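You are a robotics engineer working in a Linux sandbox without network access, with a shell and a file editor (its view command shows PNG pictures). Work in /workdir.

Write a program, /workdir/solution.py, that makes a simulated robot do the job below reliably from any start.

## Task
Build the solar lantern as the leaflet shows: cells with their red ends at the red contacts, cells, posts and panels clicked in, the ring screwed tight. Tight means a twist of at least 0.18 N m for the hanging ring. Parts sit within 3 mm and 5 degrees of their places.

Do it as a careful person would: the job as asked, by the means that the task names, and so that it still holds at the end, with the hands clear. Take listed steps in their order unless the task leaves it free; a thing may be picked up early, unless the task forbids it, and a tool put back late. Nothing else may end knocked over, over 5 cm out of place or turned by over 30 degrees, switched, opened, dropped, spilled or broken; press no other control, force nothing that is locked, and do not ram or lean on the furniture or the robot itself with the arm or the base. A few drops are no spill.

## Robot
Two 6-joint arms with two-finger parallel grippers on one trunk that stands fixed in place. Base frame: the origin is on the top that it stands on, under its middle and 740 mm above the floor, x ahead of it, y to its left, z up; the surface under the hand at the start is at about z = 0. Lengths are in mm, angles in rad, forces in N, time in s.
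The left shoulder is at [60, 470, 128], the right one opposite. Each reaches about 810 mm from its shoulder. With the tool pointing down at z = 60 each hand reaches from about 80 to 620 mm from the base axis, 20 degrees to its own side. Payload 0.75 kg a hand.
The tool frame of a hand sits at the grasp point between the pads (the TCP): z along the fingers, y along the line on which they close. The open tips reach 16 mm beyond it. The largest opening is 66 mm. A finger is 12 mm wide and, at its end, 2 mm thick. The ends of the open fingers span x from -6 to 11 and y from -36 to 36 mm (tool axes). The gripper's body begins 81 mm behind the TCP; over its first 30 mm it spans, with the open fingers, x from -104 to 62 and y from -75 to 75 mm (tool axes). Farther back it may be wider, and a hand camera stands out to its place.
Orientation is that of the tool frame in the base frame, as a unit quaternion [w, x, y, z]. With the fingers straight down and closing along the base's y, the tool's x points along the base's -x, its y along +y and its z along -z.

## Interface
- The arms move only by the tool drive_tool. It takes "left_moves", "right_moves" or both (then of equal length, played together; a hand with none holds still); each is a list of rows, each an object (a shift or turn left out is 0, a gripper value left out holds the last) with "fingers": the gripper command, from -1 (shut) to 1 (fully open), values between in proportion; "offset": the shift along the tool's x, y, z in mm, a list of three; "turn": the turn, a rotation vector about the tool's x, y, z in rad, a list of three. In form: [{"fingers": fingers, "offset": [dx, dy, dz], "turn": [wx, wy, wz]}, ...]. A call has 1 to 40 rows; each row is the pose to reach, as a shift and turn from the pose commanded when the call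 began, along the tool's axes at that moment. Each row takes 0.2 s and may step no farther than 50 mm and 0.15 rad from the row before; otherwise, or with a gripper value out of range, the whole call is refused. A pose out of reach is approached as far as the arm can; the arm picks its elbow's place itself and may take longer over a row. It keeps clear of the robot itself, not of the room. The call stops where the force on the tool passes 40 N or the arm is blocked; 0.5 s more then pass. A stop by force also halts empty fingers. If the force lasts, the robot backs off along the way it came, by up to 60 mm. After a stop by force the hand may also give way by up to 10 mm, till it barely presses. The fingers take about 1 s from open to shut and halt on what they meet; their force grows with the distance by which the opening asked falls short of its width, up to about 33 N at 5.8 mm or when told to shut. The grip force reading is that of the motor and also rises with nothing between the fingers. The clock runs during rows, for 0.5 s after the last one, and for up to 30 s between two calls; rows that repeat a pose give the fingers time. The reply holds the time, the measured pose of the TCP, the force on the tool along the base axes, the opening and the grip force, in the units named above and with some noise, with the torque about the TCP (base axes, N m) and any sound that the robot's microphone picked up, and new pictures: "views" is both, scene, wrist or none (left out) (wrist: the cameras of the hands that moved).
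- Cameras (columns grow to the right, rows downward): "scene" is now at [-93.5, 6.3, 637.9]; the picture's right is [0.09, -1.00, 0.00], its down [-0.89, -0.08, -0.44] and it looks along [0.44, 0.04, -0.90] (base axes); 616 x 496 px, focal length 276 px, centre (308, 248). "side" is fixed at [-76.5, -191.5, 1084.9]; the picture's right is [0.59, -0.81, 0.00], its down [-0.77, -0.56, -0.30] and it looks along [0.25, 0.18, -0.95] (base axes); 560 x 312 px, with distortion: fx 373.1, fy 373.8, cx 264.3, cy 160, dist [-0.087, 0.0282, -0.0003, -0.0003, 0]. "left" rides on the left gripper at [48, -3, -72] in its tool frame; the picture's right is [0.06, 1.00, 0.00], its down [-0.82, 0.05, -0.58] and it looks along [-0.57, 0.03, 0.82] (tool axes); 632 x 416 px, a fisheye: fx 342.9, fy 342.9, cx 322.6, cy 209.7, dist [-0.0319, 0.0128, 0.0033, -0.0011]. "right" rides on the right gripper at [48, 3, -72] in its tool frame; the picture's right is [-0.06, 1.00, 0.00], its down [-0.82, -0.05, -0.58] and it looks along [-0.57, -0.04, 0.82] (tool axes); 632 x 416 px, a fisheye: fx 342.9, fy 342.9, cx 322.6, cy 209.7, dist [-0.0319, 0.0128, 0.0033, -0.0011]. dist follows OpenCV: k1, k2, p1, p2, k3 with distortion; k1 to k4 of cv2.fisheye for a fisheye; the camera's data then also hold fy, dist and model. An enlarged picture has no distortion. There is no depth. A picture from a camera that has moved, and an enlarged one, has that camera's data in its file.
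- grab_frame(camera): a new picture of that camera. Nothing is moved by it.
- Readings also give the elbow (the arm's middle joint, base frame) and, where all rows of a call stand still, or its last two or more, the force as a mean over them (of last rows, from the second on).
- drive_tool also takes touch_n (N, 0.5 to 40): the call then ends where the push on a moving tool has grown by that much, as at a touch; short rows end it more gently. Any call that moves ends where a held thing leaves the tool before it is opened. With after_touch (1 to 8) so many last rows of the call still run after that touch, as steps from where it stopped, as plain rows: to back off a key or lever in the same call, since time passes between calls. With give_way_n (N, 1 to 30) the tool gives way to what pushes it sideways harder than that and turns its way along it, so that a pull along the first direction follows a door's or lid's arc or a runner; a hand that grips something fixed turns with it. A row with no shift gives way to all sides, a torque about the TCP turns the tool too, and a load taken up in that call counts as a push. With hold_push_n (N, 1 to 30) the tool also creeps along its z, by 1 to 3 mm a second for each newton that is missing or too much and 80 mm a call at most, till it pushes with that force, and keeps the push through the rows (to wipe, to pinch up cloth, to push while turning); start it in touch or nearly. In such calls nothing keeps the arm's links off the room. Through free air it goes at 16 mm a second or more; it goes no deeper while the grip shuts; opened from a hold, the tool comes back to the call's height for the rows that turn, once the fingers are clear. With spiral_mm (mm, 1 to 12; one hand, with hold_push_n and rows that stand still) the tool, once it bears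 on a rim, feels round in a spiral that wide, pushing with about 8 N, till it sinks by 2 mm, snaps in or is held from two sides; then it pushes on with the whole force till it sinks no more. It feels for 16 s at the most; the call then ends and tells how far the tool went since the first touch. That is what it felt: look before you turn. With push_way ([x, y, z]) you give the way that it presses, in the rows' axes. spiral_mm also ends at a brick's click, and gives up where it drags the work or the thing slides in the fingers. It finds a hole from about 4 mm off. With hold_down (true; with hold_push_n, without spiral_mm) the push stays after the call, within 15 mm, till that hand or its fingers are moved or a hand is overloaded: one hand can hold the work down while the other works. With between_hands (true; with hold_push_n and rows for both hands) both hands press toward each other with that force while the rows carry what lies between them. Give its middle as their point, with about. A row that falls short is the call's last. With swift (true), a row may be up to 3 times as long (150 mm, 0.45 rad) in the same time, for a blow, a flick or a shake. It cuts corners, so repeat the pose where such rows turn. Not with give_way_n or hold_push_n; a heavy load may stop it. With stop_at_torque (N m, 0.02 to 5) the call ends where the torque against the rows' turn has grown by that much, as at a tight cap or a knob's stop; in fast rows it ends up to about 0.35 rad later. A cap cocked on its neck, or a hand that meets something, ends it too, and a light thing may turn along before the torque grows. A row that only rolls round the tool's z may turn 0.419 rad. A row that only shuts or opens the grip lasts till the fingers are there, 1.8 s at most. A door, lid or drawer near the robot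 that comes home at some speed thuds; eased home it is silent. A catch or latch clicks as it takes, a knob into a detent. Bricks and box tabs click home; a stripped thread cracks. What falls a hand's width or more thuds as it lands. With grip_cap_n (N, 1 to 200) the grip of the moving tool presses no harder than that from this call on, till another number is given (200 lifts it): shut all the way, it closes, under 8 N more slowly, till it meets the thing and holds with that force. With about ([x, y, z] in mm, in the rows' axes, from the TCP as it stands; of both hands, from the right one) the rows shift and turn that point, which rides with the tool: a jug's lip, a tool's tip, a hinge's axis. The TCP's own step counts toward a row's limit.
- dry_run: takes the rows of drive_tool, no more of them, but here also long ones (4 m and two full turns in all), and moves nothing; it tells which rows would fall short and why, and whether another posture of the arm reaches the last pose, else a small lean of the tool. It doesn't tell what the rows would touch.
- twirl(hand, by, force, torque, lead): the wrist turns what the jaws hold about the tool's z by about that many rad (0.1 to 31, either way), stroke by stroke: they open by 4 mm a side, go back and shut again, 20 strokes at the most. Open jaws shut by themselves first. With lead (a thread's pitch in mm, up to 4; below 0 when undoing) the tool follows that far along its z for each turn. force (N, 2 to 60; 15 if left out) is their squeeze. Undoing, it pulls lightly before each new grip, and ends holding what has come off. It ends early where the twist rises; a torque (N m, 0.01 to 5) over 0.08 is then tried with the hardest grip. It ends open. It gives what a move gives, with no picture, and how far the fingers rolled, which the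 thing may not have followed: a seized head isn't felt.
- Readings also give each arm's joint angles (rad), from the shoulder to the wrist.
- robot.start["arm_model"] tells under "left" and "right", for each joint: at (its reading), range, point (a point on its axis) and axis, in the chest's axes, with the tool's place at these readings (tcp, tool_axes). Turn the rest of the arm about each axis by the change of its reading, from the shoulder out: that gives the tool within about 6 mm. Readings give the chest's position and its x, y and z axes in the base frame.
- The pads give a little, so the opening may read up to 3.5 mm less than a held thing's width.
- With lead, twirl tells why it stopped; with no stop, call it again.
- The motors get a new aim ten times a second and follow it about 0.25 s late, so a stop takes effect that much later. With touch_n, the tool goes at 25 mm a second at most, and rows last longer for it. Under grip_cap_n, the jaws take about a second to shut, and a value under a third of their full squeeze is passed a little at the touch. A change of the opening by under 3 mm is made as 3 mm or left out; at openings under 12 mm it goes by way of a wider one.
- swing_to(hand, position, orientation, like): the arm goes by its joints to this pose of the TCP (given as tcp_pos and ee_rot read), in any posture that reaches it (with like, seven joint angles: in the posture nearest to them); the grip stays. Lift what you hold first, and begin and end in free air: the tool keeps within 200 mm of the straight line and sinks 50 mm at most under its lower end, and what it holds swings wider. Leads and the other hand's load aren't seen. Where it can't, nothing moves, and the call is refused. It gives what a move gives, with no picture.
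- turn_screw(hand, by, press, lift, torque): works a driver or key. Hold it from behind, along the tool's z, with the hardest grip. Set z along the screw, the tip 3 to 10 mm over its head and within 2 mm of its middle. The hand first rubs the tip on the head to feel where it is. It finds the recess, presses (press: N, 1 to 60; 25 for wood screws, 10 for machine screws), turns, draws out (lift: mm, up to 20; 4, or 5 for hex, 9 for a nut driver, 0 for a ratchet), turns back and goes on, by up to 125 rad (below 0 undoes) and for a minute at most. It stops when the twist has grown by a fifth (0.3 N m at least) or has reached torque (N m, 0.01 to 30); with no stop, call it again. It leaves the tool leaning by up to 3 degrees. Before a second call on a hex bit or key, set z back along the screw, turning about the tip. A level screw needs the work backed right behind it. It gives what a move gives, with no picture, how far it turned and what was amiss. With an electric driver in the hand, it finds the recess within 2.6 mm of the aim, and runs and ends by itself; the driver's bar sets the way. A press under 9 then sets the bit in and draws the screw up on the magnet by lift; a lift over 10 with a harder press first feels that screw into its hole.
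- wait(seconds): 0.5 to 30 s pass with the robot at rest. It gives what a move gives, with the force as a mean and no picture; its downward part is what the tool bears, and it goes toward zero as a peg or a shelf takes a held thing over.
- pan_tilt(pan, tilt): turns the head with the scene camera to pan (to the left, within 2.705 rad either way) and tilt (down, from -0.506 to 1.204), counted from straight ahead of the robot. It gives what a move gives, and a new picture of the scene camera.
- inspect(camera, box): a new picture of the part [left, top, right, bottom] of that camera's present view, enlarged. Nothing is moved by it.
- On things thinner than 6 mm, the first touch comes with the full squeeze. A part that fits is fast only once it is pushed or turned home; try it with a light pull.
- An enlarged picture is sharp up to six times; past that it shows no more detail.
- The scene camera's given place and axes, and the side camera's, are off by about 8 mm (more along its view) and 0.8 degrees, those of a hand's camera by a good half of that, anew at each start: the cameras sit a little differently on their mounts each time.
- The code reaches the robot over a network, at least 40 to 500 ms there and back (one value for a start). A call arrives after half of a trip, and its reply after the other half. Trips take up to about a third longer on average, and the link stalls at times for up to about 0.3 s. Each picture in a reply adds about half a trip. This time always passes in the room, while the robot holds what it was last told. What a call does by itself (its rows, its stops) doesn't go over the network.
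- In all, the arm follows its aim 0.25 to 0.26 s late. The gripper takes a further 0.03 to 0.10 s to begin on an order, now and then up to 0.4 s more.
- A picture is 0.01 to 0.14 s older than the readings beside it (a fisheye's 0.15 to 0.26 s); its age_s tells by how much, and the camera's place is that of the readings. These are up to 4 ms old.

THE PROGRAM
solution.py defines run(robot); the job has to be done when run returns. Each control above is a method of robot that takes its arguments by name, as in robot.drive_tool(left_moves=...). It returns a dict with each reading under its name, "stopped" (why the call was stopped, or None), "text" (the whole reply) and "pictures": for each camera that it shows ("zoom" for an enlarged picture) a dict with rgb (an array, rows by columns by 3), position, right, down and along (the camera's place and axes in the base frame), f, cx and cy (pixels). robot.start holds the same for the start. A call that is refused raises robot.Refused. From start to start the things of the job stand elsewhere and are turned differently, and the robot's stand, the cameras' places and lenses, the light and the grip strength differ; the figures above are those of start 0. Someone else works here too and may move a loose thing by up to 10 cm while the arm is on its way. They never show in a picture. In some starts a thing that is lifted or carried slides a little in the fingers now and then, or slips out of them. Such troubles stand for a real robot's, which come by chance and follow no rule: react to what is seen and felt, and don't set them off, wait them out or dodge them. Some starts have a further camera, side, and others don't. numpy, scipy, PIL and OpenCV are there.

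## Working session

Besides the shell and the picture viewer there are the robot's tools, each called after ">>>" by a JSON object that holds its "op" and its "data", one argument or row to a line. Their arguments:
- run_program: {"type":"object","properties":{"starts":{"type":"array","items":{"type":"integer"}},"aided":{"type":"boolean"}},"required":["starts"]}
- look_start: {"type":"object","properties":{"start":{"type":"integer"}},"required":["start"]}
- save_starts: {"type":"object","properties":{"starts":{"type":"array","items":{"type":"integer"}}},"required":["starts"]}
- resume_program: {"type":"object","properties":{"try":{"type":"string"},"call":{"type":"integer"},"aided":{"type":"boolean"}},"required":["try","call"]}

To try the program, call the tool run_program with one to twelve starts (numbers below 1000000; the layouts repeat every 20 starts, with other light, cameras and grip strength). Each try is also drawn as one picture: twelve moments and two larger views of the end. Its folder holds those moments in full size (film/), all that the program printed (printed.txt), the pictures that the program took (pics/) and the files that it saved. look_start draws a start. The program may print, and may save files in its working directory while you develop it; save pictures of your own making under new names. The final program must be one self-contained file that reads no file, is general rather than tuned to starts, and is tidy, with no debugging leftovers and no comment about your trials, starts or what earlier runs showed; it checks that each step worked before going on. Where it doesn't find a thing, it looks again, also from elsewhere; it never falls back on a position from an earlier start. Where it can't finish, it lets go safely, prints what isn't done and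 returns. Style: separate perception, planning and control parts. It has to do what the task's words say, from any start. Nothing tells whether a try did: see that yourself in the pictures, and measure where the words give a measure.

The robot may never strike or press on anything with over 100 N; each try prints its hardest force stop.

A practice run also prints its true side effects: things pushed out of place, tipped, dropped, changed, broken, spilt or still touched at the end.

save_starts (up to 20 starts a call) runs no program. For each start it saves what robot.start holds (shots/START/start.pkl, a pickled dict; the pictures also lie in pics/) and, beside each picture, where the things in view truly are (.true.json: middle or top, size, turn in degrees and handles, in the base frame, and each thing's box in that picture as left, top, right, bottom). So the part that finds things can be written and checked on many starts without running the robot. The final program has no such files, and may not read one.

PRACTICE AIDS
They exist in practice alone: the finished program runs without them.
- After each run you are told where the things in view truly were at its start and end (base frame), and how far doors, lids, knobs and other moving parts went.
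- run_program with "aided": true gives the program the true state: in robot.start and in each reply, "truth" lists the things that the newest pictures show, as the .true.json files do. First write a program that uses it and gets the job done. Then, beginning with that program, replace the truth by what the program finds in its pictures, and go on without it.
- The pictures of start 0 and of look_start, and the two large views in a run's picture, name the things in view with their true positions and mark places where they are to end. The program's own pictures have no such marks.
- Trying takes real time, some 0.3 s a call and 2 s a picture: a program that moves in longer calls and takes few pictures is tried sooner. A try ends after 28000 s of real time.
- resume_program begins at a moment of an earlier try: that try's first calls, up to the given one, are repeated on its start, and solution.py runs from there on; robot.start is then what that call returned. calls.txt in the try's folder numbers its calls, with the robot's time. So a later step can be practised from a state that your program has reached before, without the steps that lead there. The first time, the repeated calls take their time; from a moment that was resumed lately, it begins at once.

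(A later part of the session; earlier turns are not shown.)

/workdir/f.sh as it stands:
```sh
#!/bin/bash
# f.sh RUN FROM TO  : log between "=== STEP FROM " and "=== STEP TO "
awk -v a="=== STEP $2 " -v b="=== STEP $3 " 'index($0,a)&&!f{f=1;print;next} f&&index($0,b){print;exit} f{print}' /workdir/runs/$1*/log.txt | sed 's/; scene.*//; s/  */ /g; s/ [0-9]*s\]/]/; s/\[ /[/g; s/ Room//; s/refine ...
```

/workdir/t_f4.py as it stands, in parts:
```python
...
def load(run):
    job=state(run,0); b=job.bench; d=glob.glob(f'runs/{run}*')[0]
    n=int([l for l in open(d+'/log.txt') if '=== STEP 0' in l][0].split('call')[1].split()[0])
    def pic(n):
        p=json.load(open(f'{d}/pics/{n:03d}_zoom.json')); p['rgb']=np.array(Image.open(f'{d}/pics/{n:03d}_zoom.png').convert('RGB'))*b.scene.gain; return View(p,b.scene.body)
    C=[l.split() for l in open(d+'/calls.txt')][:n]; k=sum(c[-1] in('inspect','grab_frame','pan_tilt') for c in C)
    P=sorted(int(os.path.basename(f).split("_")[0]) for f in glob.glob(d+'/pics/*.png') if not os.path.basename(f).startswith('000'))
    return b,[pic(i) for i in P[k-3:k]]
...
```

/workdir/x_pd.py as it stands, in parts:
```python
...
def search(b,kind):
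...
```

View /workdir/v/a.png

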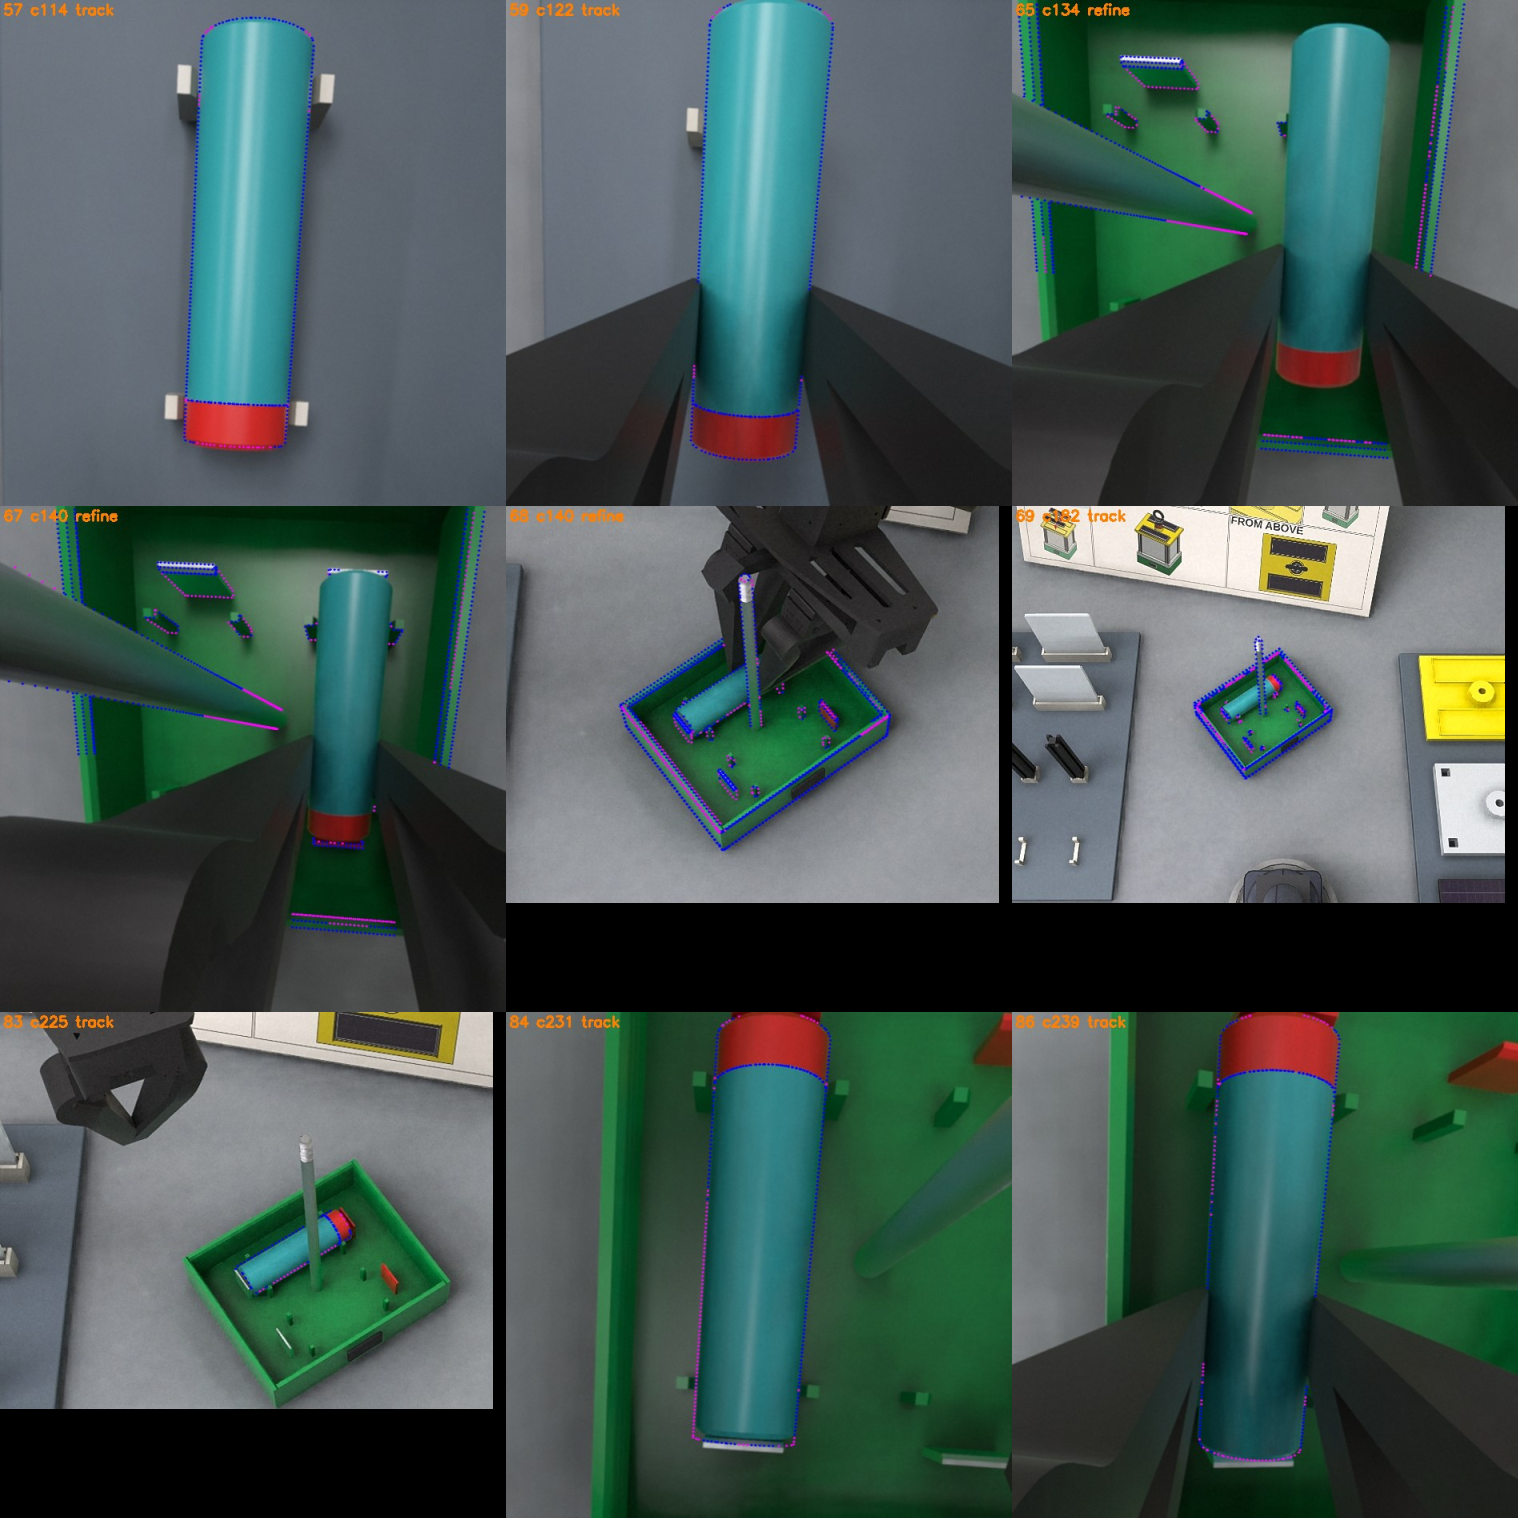

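```bash
cd /workdir; cat src/f_arm.py; cat x_job.py; cat x_drop.py; cat x_pd.py
```

```text
# ---------------------------------------------------------------- control

STIFFNESS = np.array([43.0, 265.0, 227.0, 78.0, 37.0, 17.0])    # N m per rad
DRAG = np.array([4.5, 0.3, 0.3, 2.0, 1.3, 3.7]) / 1000          # rad of lag from friction without load
DROOP = np.array([0, 0, 0, 0, -0.002, 0])                       # rad by which a freed joint rests off its aim
SHOULDER = np.eye(6)[1]
NOTCH = 0.0008                                                  # half a step of a motor, in rad


class Setback(Exception):
    """Something did not go as planned."""


class Link:
    """Calls the robot, and keeps the hands' models abreast of its readings."""

    def __init__(self, robot):
        self.robot = robot
        self.hands = [Hand(side, robot.start) for side in ("left", "right")]
        self.snaps = self.pops = 0      # how often a click fit has been heard to take, and to let go
        self.reply = robot.start

    @property
    def clicks(self):
        return self.snaps - self.pops

    def call(self, name, **arguments):
        try:
            reply = getattr(self.robot, name)(**arguments)
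        except self.robot.Refused as refusal:
            raise Setback(f"{name} was refused: {refusal}") from refusal
        sounds = " ".join(line for line in reply["text"].splitlines() if line.startswith("heard"))
        self.snaps, self.pops = self.snaps + sounds.count("snap"), self.pops + sounds.count("pop")
        if "left_tcp_pos" in reply:
            self.reply = reply
            for hand in self.hands:
                angles = np.array(reply[f"{hand.side}_joint angles"])[JOINTS]
                hand.update(hand.chain.sharpened(angles, reply[f"{hand.side}_tcp_pos"]), reply[f"{hand.side}_grip_width"])
        return reply


class Arm:
    """Drives one soft arm, aiming each joint ahead of its goal by what weight and friction cost it."""

    def __init__(self, link, hand):
        self.link, self.hand, self.chain = link, hand, hand.chain
        self.way = np.ones(6)
        self.bias, self.droop = np.zeros((2, 6)), DROOP
        self.aim = hand.q - self.chain.weight(hand.q) / STIFFNESS
        self.in_step = False

    def lag(self, q, way):
        sag = self.chain.weight(q) / STIFFNESS
        return sag - way * (DRAG + 0.56 * np.abs(sag)) + np.where(way > 0, *self.bias)

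    def neutral(self, step=0.0):
        """The aim that bears just the arm's weight, where it is or a step further on."""
        q = self.hand.q + step
        return q - self.chain.weight(q) / STIFFNESS - self.droop

    def learn(self, miss, gain):
        """Correct the lag, for the way each joint went last, by how far it has come to rest beyond its goal."""
        self.bias = np.clip(self.bias + gain * np.clip(miss, -0.008, 0.008) * [self.way > 0, self.way < 0], -0.02, 0.02)

    def driven(self, step, joints, push=0.0):
        """The aim for a step or a push, in which only these joints are driven through their friction."""
        moving = np.isin(range(6), joints) & (np.abs(step + push) > NOTCH / 2)
        self.way = np.where(moving, np.sign(step + push), self.way)
        q = self.hand.q + step
        return np.where(moving, q - self.lag(q, self.way), self.neutral(step)) + push

    def synchronise(self):
        """After a stop the commanded pose is uncertain; in free air, command it outright."""
        if not self.in_step:
            aim = self.neutral()
            pose = self.chain.pose(aim)
            *xyz, w = Rotation.from_matrix(pose.R).as_quat().tolist()
            like = np.insert(aim, 2, 0.0).tolist()
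            with contextlib.suppress(Setback):
                self.link.call("swing_to", hand=self.hand.side, position=pose.p.tolist(), orientation=[w, *xyz], like=like)
                self.aim, self.in_step = aim, True

    def send(self, aims):
        """Play a list of joint aims, one a row."""
        while aims:
            origin, rows = self.chain.pose(self.aim), []
            for aim in aims[:40]:
                twist = origin.twist_to(self.chain.pose(aim))
                if np.linalg.norm(twist[3:]) > 2.9:
                    break
                rows.append({"offset": twist[:3].tolist(), "turn": twist[3:].tolist()})
            reply = self.link.call("drive_tool", **{f"{self.hand.side}_moves": rows})
            self.aim, aims = aims[len(rows) - 1], aims[len(rows):]
            stopped, load = reply["stopped"] or ("at the end of its reach" * ("out of reach" in reply["text"])), self.hand.load
            if stopped:
                self.aim, self.in_step = self.hand.q, False
            if load and ("left the tool" in stopped or self.hand.width < max(load.kind.width - 5.5, 0.5)):
                self.hand.drop()
                raise Setback(f"the {load.kind.name} slipped out of the fingers")
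            if stopped:
                raise Setback(f"the arm was {stopped}")

    def spaced(self, aims, pace):
        """Fill in aims so that no step is longer than pace."""
        filled = [self.aim]
        for aim in aims:
            count = int(stride(self.chain.pose(filled[-1]), self.chain.pose(aim)) / pace) + 1
            filled += list(np.linspace(filled[-1], aim, count + 1)[1:])
        return filled[1:]

    def follow(self, path, pace, free=True):
        """Go along a list of postures, easing in and out. In free air the misses teach the lag."""
        poses = [self.chain.pose(q) for q in path]
        lengths = np.cumsum([0] + [stride(a, b) + 1e-6 for a, b in zip(poses, poses[1:])])
        marks, step = [0.0], 0.0
        while marks[-1] < lengths[-1]:
            step = min(pace, 2 * step + 4, 0.45 * (lengths[-1] - marks[-1]) + 0.8)
            marks.append(marks[-1] + step)
        postures = np.array([np.interp(marks[1:], lengths, angles) for angles in np.transpose(path)]).T
        sent, driven, aims = self.hand.q, np.zeros(6, bool), [self.neutral()]
        for q in postures:
            moving = (np.abs(q - sent) > NOTCH) | (driven & ((q - sent) * self.way > 0))
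            self.way = np.where(moving, np.sign(q - sent), self.way)
            sent, driven = np.where(moving, q, sent), driven | moving
            aims.append(np.where(moving, q - self.lag(q, self.way), aims[-1]))
        self.send(self.spaced(aims[1:], 29.0) + aims[-1:])
        if free:
            self.learn((self.hand.q - sent) * driven, 0.35)

    def slide(self, goal, pace=10.0, free=True, via=()):
        """Move the tool straight to a pose, by way of others if those are named."""
        self.synchronise()
        path = [self.hand.q]
        for pose in [*via, goal]:
            leg = straight(self.hand, path[-1], pose)
            if leg is None or self.hand.leeway(leg[-1]) < -0.05:
                raise Setback("a pose is out of reach")
            path += leg[1:]
        self.follow(path, pace, free)

    def drag(self, way):
        """Move the tool some way along what it touches, bearing lightly on it."""
        start = self.hand.tool.pose.raised(-2.5)
        self.slide(start.shifted(way), 6.0, free=False, via=[start])
        self.relax()

    def travel(self, room, goal):
        self.synchronise()
        route = plan_route(self.hand, room, goal)
        if route is None:
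            raise Setback("there is no free route")
        self.go(route)

    def go(self, route):
        self.synchronise()
        self.follow(route, 20.0 if self.hand.load else 26.0)

    def attempt(self, route):
        """Try a route with an empty hand. Returns whether it got to the end."""
        with contextlib.suppress(Setback):
            self.go(route)
            return True
        return False

    def settle(self, goal, point, tolerance=1.3):
        """Bring the tool to a pose, judged at a point that is given in its frame."""
        for _ in range(3):
            if np.linalg.norm(self.hand.tool.pose(point) - goal(point)) < tolerance and gap(self.hand.tool.pose, goal)[1] < 0.7:
                break
            self.slide(goal)

    def motion(self, point):
        """How a point, given in the tool's frame, shifts and turns with each joint."""
        return self.chain.jacobian(self.hand.q + self.hand.offsets, self.hand.tool.pose(point))

    def hover(self, goal, point, height):
        """Go to where a dip by the shoulder takes the tool to a pose, and a point that rides with it so far down."""
        q = self.hand.joints_for(goal, self.hand.q)
        if q is None:
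            raise Setback("a pose is out of reach")
        self.settle(self.hand.pose_at(q + SHOULDER * height / self.motion(point)[2, 1]), point)

    def dip(self, goal, point, height):
        """Lower a point by the shoulder, to some height over its goal, and steer it there with the wrist.

        While the shoulder moves, the wrist's joints are shaken free of their friction and settle close to their aims."""
        pose, J, step = self.hand.tool.pose, self.motion(point), np.zeros(6)
        miss = np.r_[goal(point) - pose(point), rotvec(goal.R @ pose.R.T)[2]]
        step[[1, 3, 4, 5]] = np.linalg.solve(J[[0, 1, 2, 5]][:, [1, 3, 4, 5]], miss)
        step += SHOULDER * height / J[2, 1]
        wanted, aim = self.hand.q + step, self.driven(step, [1, 5])
        self.send(self.spaced([aim], 8.0) + [aim])
        if height > 0:
            self.droop = self.droop + [0, 0, 0, 0.5, 0.5, 0] * np.clip(self.hand.q - wanted, -0.008, 0.008)

    def stir(self, point, radius):
        """Circle a point with the wrist, while the push on it stays as it is."""
        steps = np.linalg.solve(self.motion(point)[:2, 3:5], circle(radius, 0, 6)[:, :2].T).T
        self.send([self.aim + np.r_[0, 0, 0, step, 0] for step in steps for _ in range(2)] + [self.aim] * 2)

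    def press(self, force, point, sideways=(0, 0)):
        """Push down at a point, given in the tool's frame, and keep pushing. Only the shoulder goes along.

        Returns the force as it reads."""
        aim = self.driven(np.zeros(6), [1], np.r_[sideways, -force] @ self.motion(point)[:3] / 1000 / STIFFNESS)
        self.send(self.spaced([aim], 3.0) + [aim] * 2)
        return np.linalg.norm(self.link.reply[f"{self.hand.side}_force"])

    def relax(self):
        """Take the force off the tool without moving it."""
        self.send(self.spaced([self.neutral()], 6.0))

    def roll_left(self):
        """How much farther the tool can turn about its own axis."""
        return self.chain.limits[5, 1] - 0.2 - self.chain.handedness * self.hand.q[5]

    def roll(self, angle, pause=0):
        """Turn the tool about its own axis. Returns the twist on it, read after a pause of so many rows."""
        aim = self.aim + np.eye(6)[5] * angle * self.chain.handedness
        self.send(self.spaced([aim], 50.0) + [aim] * pause)
        return -self.hand.tool.pose.R[:, 2] @ self.link.reply[f"{self.hand.side}_torque"]

    def jaws(self, width):
        command = float(np.clip(2 * width / WIDEST - 1, -1, 1))
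        self.link.call("drive_tool", **{f"{self.hand.side}_moves": [{"fingers": command}]})
        return self.hand.width
def TT(*names):
    T=DEV.truth or []; T=T['things'] if isinstance(T,dict) else T; B=[x for x in T if 'base' in x['name']]
    if not B: return
    B=flat(*B[0]['centre'][:2],0,B[0]['yaw']); f=lambda x:B.inv()(x['centre'])[:2]
    LOG('TRUE base',ps(B),'; '.join(f"{x['name']} {f(x).round(0)} z{x['foot_top_z'][0]} y{wrap(x['yaw']-B.yaw):.0f} t{x['tilt']}" for x in T if names[0] in x['name'] and np.abs(f(x)).max()<60))
STATE=None; STOP=18
class Stop(Exception): pass
_install,_recover,_prepare=Builder.install,Builder.recover,Bench.prepare
def install(job,kind,seat):
    if not job.setbacks: SAVE(f'state{job.done}.pkl',(job,DEV.calls))
    if job.done>=STOP: raise Stop
    LOG('=== STEP',job.done,'call',DEV.calls,'real',round(time.time()-DEV.t0),'setbacks',job.setbacks)
    _install(job,kind,seat); LOG('clicks',job.bench.link.clicks); TT(kind.name.split()[-1].lower())
def recover(job):
    SAVE(f'state{job.done}r{job.setbacks}.pkl',(job,DEV.calls)); LOG(f'=== STEP {job.done}r{job.setbacks} call',DEV.calls); _recover(job)
def prepare(b,n):
    try: _prepare(b,n)
    finally: LOG('cal',getattr(DEV,'cal',None))
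    TRUTH(b.parts)
Builder.install,Builder.recover,Bench.prepare=install,recover,prepare
def run(robot):
    if STATE: job,DEV.calls=LOAD(zlib.decompress(base64.b85decode(STATE)),robot); DEV.bench=job.bench; DEV.link=job.bench.link
    else: DEV.bench=Bench(robot); job=Builder(DEV.bench)
    try:
        job.build(); job.finish(); job.bench.scene.view(corners_of(job.bench.lantern())); TT('')
    except Stop: pass
    except Exception: LOG(traceback.format_exc()); print(traceback.format_exc()[-400:])
    print('done',job.done,'unheard',job.unheard); LOG('end call',DEV.calls,'real',round(time.time()-DEV.t0))
import random
DROPS=tuple(random.sample([0,1,2,3,4,5,6,7,8],2)+random.sample([13,14,16,17],1)+[15]); ROWS=(4,17); DEV.armed=False; DEV.dropped=set(); DEV.lost=None
_insert=Builder.insert
def insert(job,hand,seat):
    DEV.armed=job.done in DROPS and job.done not in DEV.dropped and not job.setbacks; DEV.step=job.done
    try: return _insert(job,hand,seat)
    finally: DEV.armed=False
Builder.insert=insert
_call2=Link.call
def call2(self,name,**k):
    side=next((s for s in ('left','right') if s+'_moves' in k),None)
    if DEV.armed and name=='drive_tool' and len(k[side+'_moves'])>16:
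        DEV.armed=False; DEV.dropped.add(DEV.step); hand=next(h for h in self.hands if h.side==side)
        n=random.randint(*ROWS); rows=[dict(r) for r in k[side+'_moves'][:n+1]]
        rows[n-2]['fingers']=min(1,2*(hand.width+7)/WIDEST-1)
        _call2(self,name,**{side+'_moves':rows}); LOG('DROP',hand.load.kind.name,'row',n,ps(hand.load.pose)); DEV.lost=hand.load.kind
        r=_call2(self,name,**{side+'_moves':[{'fingers':-1}]})
        return dict(r,stopped='the held thing left the tool')
    return _call2(self,name,**k)
Link.call=call2
_survey=Bench.survey
def survey(b):
    _survey(b)
    if DEV.lost:
        b.scene.view(); T=DEV.truth or []; T=T['things'] if isinstance(T,dict) else T
        LOG('LANDED',[(x['centre'],x['yaw'],x['tilt'],x['foot_top_z']) for x in T if DEV.lost.name.split()[-1].lower() in x['name'].lower()],'seen',[ps(p.pose) for p in b.loose(DEV.lost)]); DEV.lost=None
Bench.survey=survey
DROPS=(random.choice([0,1]),4,random.choice([10,11,11,12,12])); ROWS=(4,19)
_search=Bench.search
def search(b,kind):
    if kind not in PANES: return _search(b,kind)
    T=DEV.truth or []; T=T['things'] if isinstance(T,dict) else T
    c=[x for x in T if kind.name.split()[0] in x['name'] and x['tilt']>5]
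    LOG('PANE',c)
    p=np.array(c[0]['centre'],float) if c else b.lost[kind]
    vs=[b.scene.view(p+circle(70,0))]
    h=b.nearest_hand(p)
    if b.peer_at(h,p): vs.append(b.look(h))
    for v in vs: SNAP(v,[],[],'pane')
    KEEP('flat',b,vs,vs,c)
    raise Stop
Bench.search=search
```

```bash
cd /workdir; grep -n "truth" runs/045_start90/log.txt | head; W=200 ./f.sh 045_start90 0 3 confirm | sed -n 186,260p; for r in 043 044 045; do grep -h "CALL" runs/${r}_*/log.txt | sed 's/.*CALL//' | sed 's/[0-9.]\+/N/g' | sort | uniq -c | sort -rn | head -8; done
```

```text
57:[89 179s] truth: deck [-8.04  1.9   0.02] y-0.3; roof [-7.95  1.27  2.27] y-0.3; base [-6.94  0.99  1.  ] y-0.3; wide pane [-5.83  1.47 -0.61] y-0.4; narrow pane [-4.99  1.55 -0.57] y-0.0; narrow pane [-5.12  2.   -0.57] y-0.4; wide pane [-4.56  2.13 -0.67] y-0.4; seal [-8.47  1.7  -0.09] y0.5; cell [-5.14  2.39 -0.06] y-0.2; cell [-6.35  2.77 -0.2 ] y-0.1; mirror cone [-8.83  1.43  0.01] y-0.5; post [-4.91  2.27  0.3 ] y-0.2; LED column [-8.69  0.88 -0.2 ] y-2.5; post [-5.89  2.7   0.26] y-1.1; post [-4.83  2.5   0.3 ] y2.0; post [-6.12  2.58  0.32] y0.6
[247] < travel (79.7,95.9,32.6 y-55.7 l157.6) miss [-0.53 1.86 -1.6 ][0.37 -0.14 0.08] F[0.8 -0.4 1.7] w16.7 load(-110.4,-66.4,16.3 y0.4 l0.4)
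[247] > set_down left (90.0,80.0,9.0 y-55.8 l0.0)
[248] < slide (79.7,95.9,25.6 y-55.7 l157.6) miss [-0.28 1.88 2.4 ][-0.05 -0.16 -0.04] F[-2.7 4.9 12.3] w16.7 load(-110.2,-66.3,13.4 y0.3 l0.2)
[249] < slide (79.7,95.9,19.6 y-55.7 l157.6) miss [-0.16 1.38 8.2 ][-0.17 -0.1 0.14] F[-3.3 16.5 20.9] w16.7 load(-109.7,-66.5,13.3 y0.5 l0.2)
[250] < relax F[-0.7 -2.3 -0.1] w16.7 load(-109.9,-66.6,13.4 y0.6 l0.3)
[250] > let_go left None (89.7,81.4,9.0 y-55.8 l0.0)
[252] < slide (70.4,109.4,65.2 y-55.6 l157.4) miss [-0.79 -1.39 3.03][-0.22 -0.09 -0.16] F[0.5 0.6 -6.3] w29.7
[253] > withdraw left
[255] < travel (340.0,422.9,240.0 y170.5 l180.0) miss [1.7 -0.55 1.16][-0.25 -0.36 -0.32] F[0.2 -0.8 -4.2] w42.7
[255] > withdraw right
[255] > find_lantern
[256] track base [94] 0.02/11 | 0.29/230 | 0.02/12 WIDE => -88.8 -85.7 0.1 |-0.0 -0.0 -0.6
[256] ! find_lantern the lantern is not in sight
[256] ! recover the lantern is not in sight
[256] === STEP 0r4 call 256
[256] > recover
[256] > withdraw left
[256] > withdraw right
[256] > find_lantern
[257] track base [95] 0.01/8 | 0.29/236 | 0.02/17 WIDE => -88.5 -85.7 0.1 |0.0 0.0 -0.6
[257] ! find_lantern the lantern is not in sight
[257] ! recover the lantern is not in sight
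[257] === STEP 0r5 call 257
[257] > recover
[257] > withdraw left
[257] > withdraw right
[257] > find_lantern
[258] track base [96] 0.01/10 | 0.29/233 | 0.02/17 WIDE => -88.5 -85.7 0.1 |-0.0 0.1 -0.7
[258] ! find_lantern the lantern is not in sight
[258] ! recover the lantern is not in sight
[258] === STEP 0r6 call 258
[258] > recover
[258] > withdraw left
[258] > withdraw right
[258] > find_lantern
[259] track base [97] 0.02/12 | 0.30/242 | 0.02/12 WIDE => -88.6 -85.7 0.1 |0.0 0.1 -0.6
[259] ! find_lantern the lantern is not in sight
[259] ! recover the lantern is not in sight
[259] === STEP 0r7 call 259
[259] > recover
[259] > withdraw left
[259] > withdraw right
[259] > find_lantern
[260] track base [98] 0.01/7 | 0.29/232 | 0.03/19 WIDE => -88.6 -85.7 0.1 |0.0 0.0 -0.6
[260] ! find_lantern the lantern is not in sight
[260] ! recover the lantern is not in sight
[260] === STEP 0r8 call 260
[260] > recover
[260] > withdraw left
[260] > withdraw right
[260] > find_lantern
[261] track base [99] 0.01/9 | 0.29/234 | 0.02/14 WIDE => -88.5 -85.7 0.1 |-0.0 0.0 -0.7
[261] ! find_lantern the lantern is not in sight
[261] ! recover the lantern is not in sight
[261] === STEP 0r9 call 261
[261] > recover
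[261] > withdraw left
[261] > withdraw right
[261] > find_lantern
[262] track base [100] 0.01/9 | 0.29/231 | 0.02/17 WIDE => -88.5 -85.7 0.1 |0.0 0.0 -0.6
[262] ! find_lantern the lantern is not in sight
[262] ! recover the lantern is not in sight
[262] > finish
[262] > put_away left
[262] > withdraw left
[262] > put_away right
[262] > withdraw right
[263] TRUE base (79.0,69.0,0.0 y-56.0 l0.0) lantern base [0. 0.] z0.0 y0 t0; lantern cell [0. 22.] z3.0 y0 t25
[263] end call 263 real 671
    104  drive_tool None ['heard: snap']
     10  drive_tool None ['heard: pop']
      1  drive_tool stopped in row N (right hand): the held thing left the tool; the commanded pose is now the measured one ['stopped in row N (right hand): the held thing left the tool; the commanded pose is now the measured one']
      1  drive_tool stopped in row N (left hand): the held thing left the tool; the commanded pose is now the measured one ['stopped in row N (left hand): the held thing left the tool; the commanded pose is now the measured one']
      1  drive_tool stopped in row N (left hand): the held thing left the tool; the commanded pose is now the measured one ['heard: thud, thud', 'stopped in row N (left hand): the held thing left the tool; the commanded pose is now the measured one']
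     69  drive_tool None ['heard: snap']
      9  drive_tool None ['heard: pop']
      6  drive_tool None ['heard: thud']
      3  drive_tool None ["left hand out of reach, approached as far as the arm can: row N (row N: the arm would meet the robot's body; short by N mm and N rad)"]
      2  drive_tool None ["right hand out of reach, approached as far as the arm can: row N (row N: the arm would meet the robot's body; short by N mm and N rad)"]
      1  drive_tool stopped in row N (right hand): the held thing left the tool; the commanded pose is now the measured one ['stopped in row N (right hand): the held thing left the tool; the commanded pose is now the measured one']
     51  drive_tool None ['heard: snap']
      8  drive_tool None ['heard: thud']
      7  drive_tool None ['heard: pop']
      1  wait None ['heard: snap']
      1  drive_tool stopped in row N (right hand): the held thing left the tool; the commanded pose is now the measured one ['stopped in row N (right hand): the held thing left the tool; the commanded pose is now the measured one']
      1  drive_tool stopped in row N (left hand): the held thing left the tool; the commanded pose is now the measured one ['stopped in row N (left hand): the held thing left the tool; the commanded pose is now the measured one']
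      1  drive_tool None ["left hand out of reach, approached as far as the arm can: row N (row N: the arm would meet the robot's body; short by N mm and N rad)"]
```

```bash
cd /workdir; grep -h "TRUE base" runs/04[0-5]_*/log.txt | grep -o "lantern cell [^;]*" | sed 's/.* z/z/' | sort | uniq -c | sort -rn | head -40; grep -l "cell doesn't click" runs/*/printed.txt; python3 - <<'E'
import json
d=json.load(open('/workdir/shots/0/pics/000_scene.true.json'))
T=d['things'] if isinstance(d,dict) else d
print([x for x in T if 'cell' in x['name']])
E
```

```text
     19 z6.0 y0 t2
     17 z6.0 y0 t3
     15 z5.0 y0 t6
     13 z5.0 y0 t7
     11 z5.0 y0 t5
     10 z6.0 y0 t4
     10 z5.0 y0 t8
      9 z6.0 y0 t1
      6 z6.0 y0 t5
      5 z6.0 y0 t0
      4 z6.0 y-1 t4
      4 z5.0 y0 t4
      4 z5.0 y-1 t6
      4 z3.0 y0 t23
      3 z6.0 y-1 t3
      3 z6.0 y-1 t1
      3 z5.0 y0 t9
      3 z5.0 y-1 t5
      3 z4.0 y0 t103
      2 z6.0 y0 t88
      2 z5.0 y1 t7
      2 z5.0 y1 t5
      2 z5.0 y-1 t7
      2 z4.0 y0 t19
      2 z4.0 y0 t105
      2 z3.0 y0 t24
      2 z3.0 y0 t111
      2 z2.0 y1 t39
      2 z2.0 y0 t49
      1 z7.0 y0 t1
      1 z7.0 y-1 t12
      1 z6.0 y1 t4
      1 z6.0 y1 t3
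      1 z6.0 y-1 t5
      1 z6.0 y-1 t2
      1 z6.0 y-1 t180
      1 z6.0 y-1 t179
      1 z6.0 y-1 t0
      1 z5.0 y1 t8
      1 z5.0 y-1 t86
runs/045_start90/printed.txt
[{'name': 'lantern cell', 'centre': [52.0, 330.0, 20.0], 'size': [65.0, 18.0, 18.0], 'yaw': -89.0, 'tilt': 0, 'foot_top_z': [11.0, 29.0], 'box': [160, 296, 191, 306]}, {'name': 'lantern cell', 'centre': [53.0, 220.0, 20.0], 'size': [65.0, 18.0, 18.0], 'yaw': -89.0, 'tilt': 0, 'foot_top_z': [11.0, 29.0], 'box': [207, 299, 237, 309]}]
```

```bash
cd /workdir; python3 - <<'E'
import glob,re
for f in sorted(glob.glob('runs/04[2-5]_*/log.txt')):
    L=open(f).read().split('\n'); step=None; out=[]; cur=None
    for l in L:
        m=re.search(r'=== STEP (\d+) ',l)
        if m:
            step=int(m[1])
            if step>1: break
            cur=[step,None,[],None]; out.append(cur)
        if cur is None: continue
        m=re.search(r'< relax .*load\((.*)\)',l)
        if m and cur[1] is None and 'lower' in last: cur[1]=m[1]
        if '> lower' in l: last='lower'
        elif '> ' in l: last=''
        m=re.search(r'< press int64 ([\d.]+)',l)
        if m: cur[2].append(round(float(m[1])))
        if 'snap' in l: cur[2].append('S')
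        if 'pop' in l: cur[2].append('P')
        if 'TRUE' in l: cur[3]=' '.join(re.findall(r'z([\d.]+) y\S+ (t\d+)',l)[k][0]+re.findall(r'z([\d.]+) y\S+ (t\d+)',l)[k][1] for k in range(len(re.findall(r'z([\d.]+) y\S+ (t\d+)',l))))
    for c in out:
        if c[1]: print(f[5:16],c[0],c[1],' '.join(map(str,c[2])),'|',c[3])
E
```

```text
043_start61 0 0.1,21.3,16.2 y-0.0 l3.9 6 11 15 S 16 | 5.0t4
043_start61 1 0.2,-21.1,16.9 y-0.2 l0.2 10 13 S 17 | 5.0t6 6.0t3
043_start62 0 0.2,21.5,19.2 y-0.3 l3.6 7 9 S 12 | 5.0t8
043_start62 1 0.2,-20.7,17.4 y0.2 l0.3 8 S 10 | 6.0t3 5.0t8
043_start63 0 0.3,21.4,17.3 y0.2 l3.9 6 10 13 15 S 19 | 5.0t7
043_start63 1 0.7,-20.9,19.0 y0.2 l0.3 11 S 13 | 5.0t4 5.0t6
043_start64 0 0.3,21.2,15.5 y-0.1 l4.0 S | 5.0t8
043_start64 1 0.0,-20.9,15.5 y0.0 l0.1 10 14 S 19 | 6.0t1 5.0t8
043_start65 0 0.2,21.0,17.0 y0.2 l4.1 8 8 14 18 S 18 | 6.0t4
043_start65 1 0.5,-21.0,16.8 y-0.0 l0.1 11 S 13 | 6.0t1 6.0t4
043_start66 0 -0.1,20.9,15.9 y0.0 l4.1 10 12 S 14 | 5.0t8
043_start66 1 0.1,-21.0,18.8 y0.1 l0.1 13 10 17 S 23 | 6.0t0 5.0t8
043_start67 0 0.1,21.3,16.7 y-0.1 l4.1 7 12 S 13 | 5.0t7
043_start67 1 0.2,-20.4,17.5 y-0.2 l4.6 8 9 12 13 16 S 18 | 6.0t179 5.0t6
043_start68 0 0.1,21.3,16.6 y-0.1 l3.8 10 10 14 17 19 S 23 | 6.0t3
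043_start68 1 0.3,-21.1,18.7 y0.1 l0.3 15 10 S 19 | 6.0t2 6.0t3
043_start69 0 0.1,21.3,15.7 y-0.1 l4.0 9 S 11 | 5.0t6
043_start69 1 0.4,-20.9,16.4 y-0.2 l3.9 S 10 | 6.0t5 5.0t6
043_start70 0 -0.1,21.1,17.9 y-0.2 l4.1 8 S 13 | 6.0t3
043_start70 1 0.3,-21.1,19.4 y0.1 l4.3 11 13 S 19 | 5.0t5 6.0t2
043_start71 0 0.0,21.2,15.4 y-0.1 l4.0 S | 5.0t6
043_start71 1 -0.4,-21.3,17.8 y0.0 l0.4 12 S 16 | 6.0t3 5.0t6
043_start72 0 -0.1,21.2,16.5 y-0.1 l4.2 8 S 10 | 6.0t4
043_start72 1 -0.2,-21.1,16.2 y0.2 l0.5 9 S 13 | 6.0t2 6.0t4
044_start73 0 0.5,22.1,16.8 y-0.2 l3.8 9 16 15 16 19 S 25 | 6.0t4
044_start73 1 0.2,-20.6,17.1 y-0.2 l4.1 11 S 13 | 5.0t4 6.0t4
044_start74 0 0.5,20.8,16.1 y-0.1 l4.1 6 11 13 15 S 17 | 5.0t7
044_start74 1 0.0,-21.0,16.4 y0.4 l0.2 9 S 16 | 5.0t4 5.0t6
044_start75 0 -0.3,21.6,16.3 y0.0 l4.1 7 13 17 19 S 22 | 6.0t3
044_start75 1 0.2,-21.0,16.1 y-0.2 l0.1 12 S 12 | 6.0t4 6.0t3
044_start76 0 0.1,21.1,16.5 y-0.4 l4.0 9 S 12 | 5.0t5
044_start76 1 0.4,-20.9,15.5 y-0.0 l0.1 S 8 | 7.0t1 5.0t5
044_start77 0 0.2,21.0,16.4 y-0.2 l4.0 6 S 10 | 5.0t6
044_start77 1 0.3,-21.1,15.5 y0.0 l4.1 S 14 | 5.0t6 5.0t6
044_start78 0 0.2,21.1,16.0 y0.4 l4.2 8 12 S 15 | 5.0t5
044_start78 1 0.3,-20.7,15.6 y0.2 l0.1 S | 6.0t3 5.0t5
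044_start79 0 0.1,21.3,15.9 y-0.1 l4.2 9 10 S 12 | 5.0t7
044_start79 1 0.3,-20.9,15.7 y-0.0 l0.1 S 15 | 4.0t19 5.0t7
044_start80 0 0.3,21.0,16.4 y-0.3 l3.7 6 8 12 14 S 17 | 5.0t6
044_start80 1 -0.8,-20.3,18.1 y0.2 l0.7 S | 6.0t2 5.0t5
044_start82 0 -0.2,21.2,16.9 y-0.1 l3.9 7 S 10 | 4.0t103
044_start82 1 0.3,-20.6,16.8 y0.1 l0.4 10 S 16 | 6.0t2 4.0t103
044_start83 0 0.2,21.4,16.6 y-0.1 l3.9 8 13 16 S 18 | 5.0t7
044_start83 1 0.1,-21.0,18.9 y0.1 l4.4 10 10 S 18 | 6.0t4 5.0t6
044_start84 0 0.2,21.2,15.6 y-0.2 l4.1 S | 5.0t9
044_start84 1 0.2,-20.9,16.4 y0.4 l0.3 9 S 16 | 6.0t1 5.0t9
045_start85 0 0.1,21.0,16.2 y-0.2 l3.9 9 S 10 | 5.0t9
045_start85 1 0.3,-21.1,16.1 y0.1 l4.1 15 S 21 | 3.0t24 5.0t8
045_start86 0 0.1,21.1,15.6 y0.1 l4.0 S | 5.0t7
045_start86 1 -0.7,-21.3,16.9 y0.0 l4.0 S | 5.0t5 5.0t7
045_start87 0 0.2,21.3,17.5 y-0.1 l3.5 7 8 S 11 | 5.0t8
045_start87 1 0.3,-20.9,16.7 y-0.0 l4.3 11 12 14 15 18 S 20 | 3.0t24 5.0t7
045_start88 0 0.0,21.0,17.2 y-0.4 l4.0 7 8 12 16 S 17 | 5.0t86
045_start88 1 0.2,-21.0,16.3 y-0.2 l0.2 9 S 11 | 6.0t2 6.0t88
045_start89 0 0.3,21.0,16.8 y-0.4 l4.0 8 10 15 17 19 S 19 | 5.0t7
045_start90 0 -0.2,21.0,16.3 y-0.2 l4.2 10 13 17 24 26 31 36 9 14 20 22 28 30 38 10 14 18 22 27 34 | None
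045_start91 0 0.1,21.4,15.4 y-0.3 l4.2 S | 6.0t3
045_start91 1 0.5,-20.5,15.2 y0.2 l4.0 S | 6.0t2 6.0t3
045_start92 0 0.1,21.3,16.7 y-0.2 l4.1 7 S 10 | 5.0t7
045_start92 1 0.4,-20.4,16.1 y-0.0 l4.0 5 9 15 S 17 | 3.0t23 5.0t6
045_start93 0 -0.0,21.3,16.5 y-0.0 l4.0 10 S 14 | 5.0t8
045_start93 1 0.3,-21.1,15.9 y-0.0 l4.3 7 11 12 15 S 17 | 3.0t114 4.0t17
045_start94 0 0.4,20.7,16.6 y0.0 l4.0 6 10 13 14 18 S 19 | 4.0t104
045_start94 1 0.5,-21.2,20.0 y-0.0 l3.9 13 13 S 19 | 5.0t5 4.0t105
045_start95 0 -0.0,21.4,16.4 y0.1 l3.9 10 12 17 S 17 | 6.0t5
045_start95 1 0.1,-20.8,16.9 y-0.0 l3.9 8 S 13 | 2.0t46 6.0t5
045_start96 0 0.3,21.2,16.7 y-0.3 l4.3 9 12 16 17 21 S 21 | 5.0t6
045_start96 1 0.2,-20.9,16.6 y-0.2 l4.1 8 11 13 16 17 S 21 | 3.0t153 5.0t5
```

```bash
cd /workdir; grep -c "doesn't click" runs/*/printed.txt | grep -v ":0"; grep -h "CALL" runs/*/log.txt | grep heard | awk '{for(i=1;i<=NF;i++) if($i=="CALL") print $(i+1)}' | sort | uniq -c; cp solution.py /tmp/sol_keep.py; cat > solution.py <<'E'
def run(robot):
    print(robot.start["text"][-300:])
    for i in range(8):
        r = robot.wait(seconds=0.5)
        print(r["clock"], [l for l in r["text"].splitlines() if "heard" in l], r["left_tcp_pos"], [x for x in (r.get("truth") or {}).get("things", []) if "cell" in x["name"]] if isinstance(r.get("truth"), dict) else None)
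    r = robot.grab_frame(camera="scene")
    T = r["truth"]; T = T["things"] if isinstance(T, dict) else T
    print([x for x in T if "cell" in x["name"] or "base" in x["name"]])
E
```

```text
runs/039_start44/printed.txt:1
runs/043_start66/printed.txt:1
runs/044_start77/printed.txt:3
runs/045_start90/printed.txt:1
    724 drive_tool
      1 swing_to
     13 wait
```

>>> {"op": "resume_program", "data": {
  "try": "045_start90",
  "call": 137,
  "aided": true
}}

```text
start 90: the program ran to its end; ended at 298 s after 9 calls; force stops 0; side effects: ln cell1 is still touched; picture: runs/046_start90/film.png
truly, at the start (base frame, mm): lantern base middle [219.0, 53.0, 80.0], turned -53.0 degrees; lantern deck middle [105.0, -210.0, 22.0], turned -90.0 degrees; led column middle [255.0, -330.0, 36.0], turned -90.0 degrees; mirror cone middle [195.0, -330.0, 15.0], turned -90.0 degrees; wide frosted pane middle [224.0, 339.0, 50.0], turned -90.0 degrees; narrow frosted pane middle [224.0, 229.0, 50.0], turned -90.0 degrees; wide frosted pane middle [284.0, 339.0, 50.0], turned -90.0 degrees; narrow frosted pane middle [284.0, 229.0, 50.0], turned -90.0 degrees; lantern roof middle [230.0, -210.0, 20.0], turned -90.0 degrees; red seal middle [130.0, -330.0, 12.0], turned -90.0 degrees; lantern cell middle [62.0, 338.0, 20.0], turned -90.0 degrees; lantern cell middle [63.0, 228.0, 20.0], turned -90.0 degrees; corner post middle [142.0, 358.0, 55.0], turned -90.0 degrees; corner post middle [142.0, 308.0, 55.0], turned -90.0 degrees; corner post middle [143.0, 258.0, 55.0], turned -90.0 degrees; corner post middle [143.0, 208.0, 55.0], turned -90.0 degrees
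truly, at the end (base frame, mm): lantern base middle [211.0, 24.0, 80.0], turned -53.0 degrees; lantern deck middle [105.0, -210.0, 22.0], turned -90.0 degrees; led column middle [255.0, -330.0, 36.0], turned -90.0 degrees; mirror cone middle [195.0, -330.0, 15.0], turned -90.0 degrees; wide frosted pane middle [224.0, 339.0, 50.0], turned -90.0 degrees; narrow frosted pane middle [224.0, 229.0, 50.0], turned -90.0 degrees; wide frosted pane middle [284.0, 339.0, 50.0], turned -90.0 degrees; narrow frosted pane middle [284.0, 229.0, 50.0], turned -90.0 degrees; lantern roof middle [230.0, -210.0, 20.0], turned -90.0 degrees; red seal middle [130.0, -330.0, 12.0], turned -90.0 degrees; lantern cell middle [62.0, 338.0, 20.0], turned -90.0 degrees; lantern cell middle [229.0, 38.0, 16.0], turned -53.0 degrees; corner post middle [142.0, 358.0, 55.0], turned -90.0 degrees; corner post middle [142.0, 308.0, 55.0], turned -90.0 degrees; corner post middle [143.0, 258.0, 55.0], turned -90.0 degrees; corner post middle [143.0, 208.0, 55.0], turned -90.0 degrees
t_joint angles: [0.18, -0.241, 0.0, 1.78, -0.045, 1.557, -0.01]
right_elbow: [46.8, -472.1, 434.1]
left joints allow a turn about the tool's z of: [3.142, -2.793]
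chest position: [-0.1, -0.1, 128.0]
chest axes: [[1.0, 0.0, 0.0001], [0.0, 1.0, 0.0], [-0.0001, 0.0, 1.0]]
head pan, tilt: [0.002, 1.148]
288.9 [] [236.5, 16.5, 23.6] None
290.2 ['heard: snap'] [236.5, 16.5, 23.5] None
291.5 [] [236.4, 16.5, 23.3] None
292.7 [] [236.4, 16.5, 23.3] None
294.0 [] [236.4, 16.5, 23.2] None
295.3 [] [236.3, 16.6, 22.7] None
296.6 [] [236.3, 16.6, 22.7] None
297.8 [] [236.2, 16.6, 22.6] None
[{'name': 'lantern base', 'centre': [211.0, 24.0, 80.0], 'size': [112.0, 94.0, 161.0], 'yaw': -53.0, 'tilt': 0, 'foot_top_z': [0.0, 161.0]}, {'name': 'lantern cell', 'centre': [62.0, 338.0, 20.0], 'size': [65.0, 18.0, 18.0], 'yaw': -90.0, 'tilt': 0, 'foot_top_z': [11.0, 29.0]}, {'name': 'lantern cell', 'centre': [229.0, 38.0, 16.0], 'size': [65.0, 18.0, 18.0], 'yaw': -53.0, 'tilt': 4, 'foot_top_z': [6.0, 26.0]}]
```

```bash
cd /workdir; grep "doesn't click" runs/*/printed.txt; for f in runs/0[34]*/log.txt; do grep -B2 "CALL wait None \['heard" $f | cut -c1-150 | sed "s|^|${f:5:12} |"; done | grep -v "^.* --" | head -50; grep -h "heard: .*pop" -B3 runs/04[345]*/log.txt | grep -v "^--" | cut -c1-110 | sed 's/^\[[0-9]* [0-9]*s\] *//' | awk '{print $1,$2}' | paste - - - - | sort | uniq -c | sort -rn | head -20
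```

```text
runs/039_start44/printed.txt:Step 17: the solar panel doesn't click.
runs/043_start66/printed.txt:Step 18: the solar panel doesn't click.
runs/044_start77/printed.txt:Step 7: the post doesn't click.
runs/044_start77/printed.txt:Step 7: the post doesn't click.
runs/044_start77/printed.txt:Step 17: the solar panel doesn't click.
runs/045_start90/printed.txt:Step 1: the cell doesn't click.
038_start42/ [626 897s]     CALL drive_tool None ['heard: pop']
038_start42/ [626 897s]    < slide (189.9,-14.4,120.4 y161.0 l179.6)  miss [0.13 0.23 2.72][-0.43 -0.02 -0.1 ] F[ 0.1 -2.1  2.7] w1.8 load(46.3,0.3,45.7 y-90.1 l0.
038_start42/ [627 898s]    CALL wait None ['heard: snap']
038_start43/ [119 205s]   > lower left (0.0,21.0,14.6 y0.0 l4.0)
038_start43/ [120 207s]    < slide (225.0,39.2,24.7 y89.6 l156.3)  miss [ 0.32 -0.53  4.51][ 0.06  0.08 -0.  ] F[-0.9  3.2  9.4] w16.7 load(0.5,21.3,16.1 y-0.0 l4.
038_start43/ [121 208s]    CALL wait None ['heard: snap']
038_start44/ [184 328s]   > lower left (0.0,-21.0,14.6 y0.0 l0.0)
038_start44/ [185 330s]    < slide (184.5,6.6,23.7 y91.3 l156.5)  miss [ 0.06 -0.17  4.1 ][ 0.11 -0.07  0.01] F[ 2.1 -6.4  8.6] w16.7 load(0.1,-20.9,15.7 y0.0 l0.1
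038_start44/ [186 331s]    CALL wait None ['heard: snap']
045_start96/ [741 1124s]     CALL drive_tool None ['heard: pop']
045_start96/ [741 1124s]    < slide (196.3,-20.7,120.3 y165.4 l179.5)  miss [-0.06  0.84 -4.2 ][0.26 0.07 0.02] F[  2.4 -10.1   7.3] w1.8 load(44.9,-0.5,38.8 y-90.
045_start96/ [742 1125s]    CALL wait None ['heard: snap']
      5 > lower	< slide	< slide	CALL drive_tool
      3 < slide	< slide	< slide	CALL drive_tool
      2 < slide	< slide	refine [207,	CALL drive_tool
      2 < press	< press	< press	CALL drive_tool
      2 < enter	> lower	< slide	CALL drive_tool
      1 > recover	> withdraw	> withdraw	CALL drive_tool
      1 > recover	> square_up	> resting_place	CALL drive_tool
      1 > check_grip	track roof	refine [269,	CALL drive_tool
      1 > check_grip	track roof	refine [262,	CALL drive_tool
      1 > check_grip	track roof	refine [231,	CALL drive_tool
      1 < slide	CALL drive_tool	< slide	CALL drive_tool
      1 < slide	< slide	refine [314,	CALL drive_tool
      1 < slide	< slide	refine [287,	CALL drive_tool
      1 < slide	< slide	refine [217,	CALL drive_tool
      1 < dip	refine [273,	< dip	CALL drive_tool
      1 < dip	refine [229,	< dip	CALL drive_tool
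      1 < dip	< enter	> lower	CALL drive_tool
```

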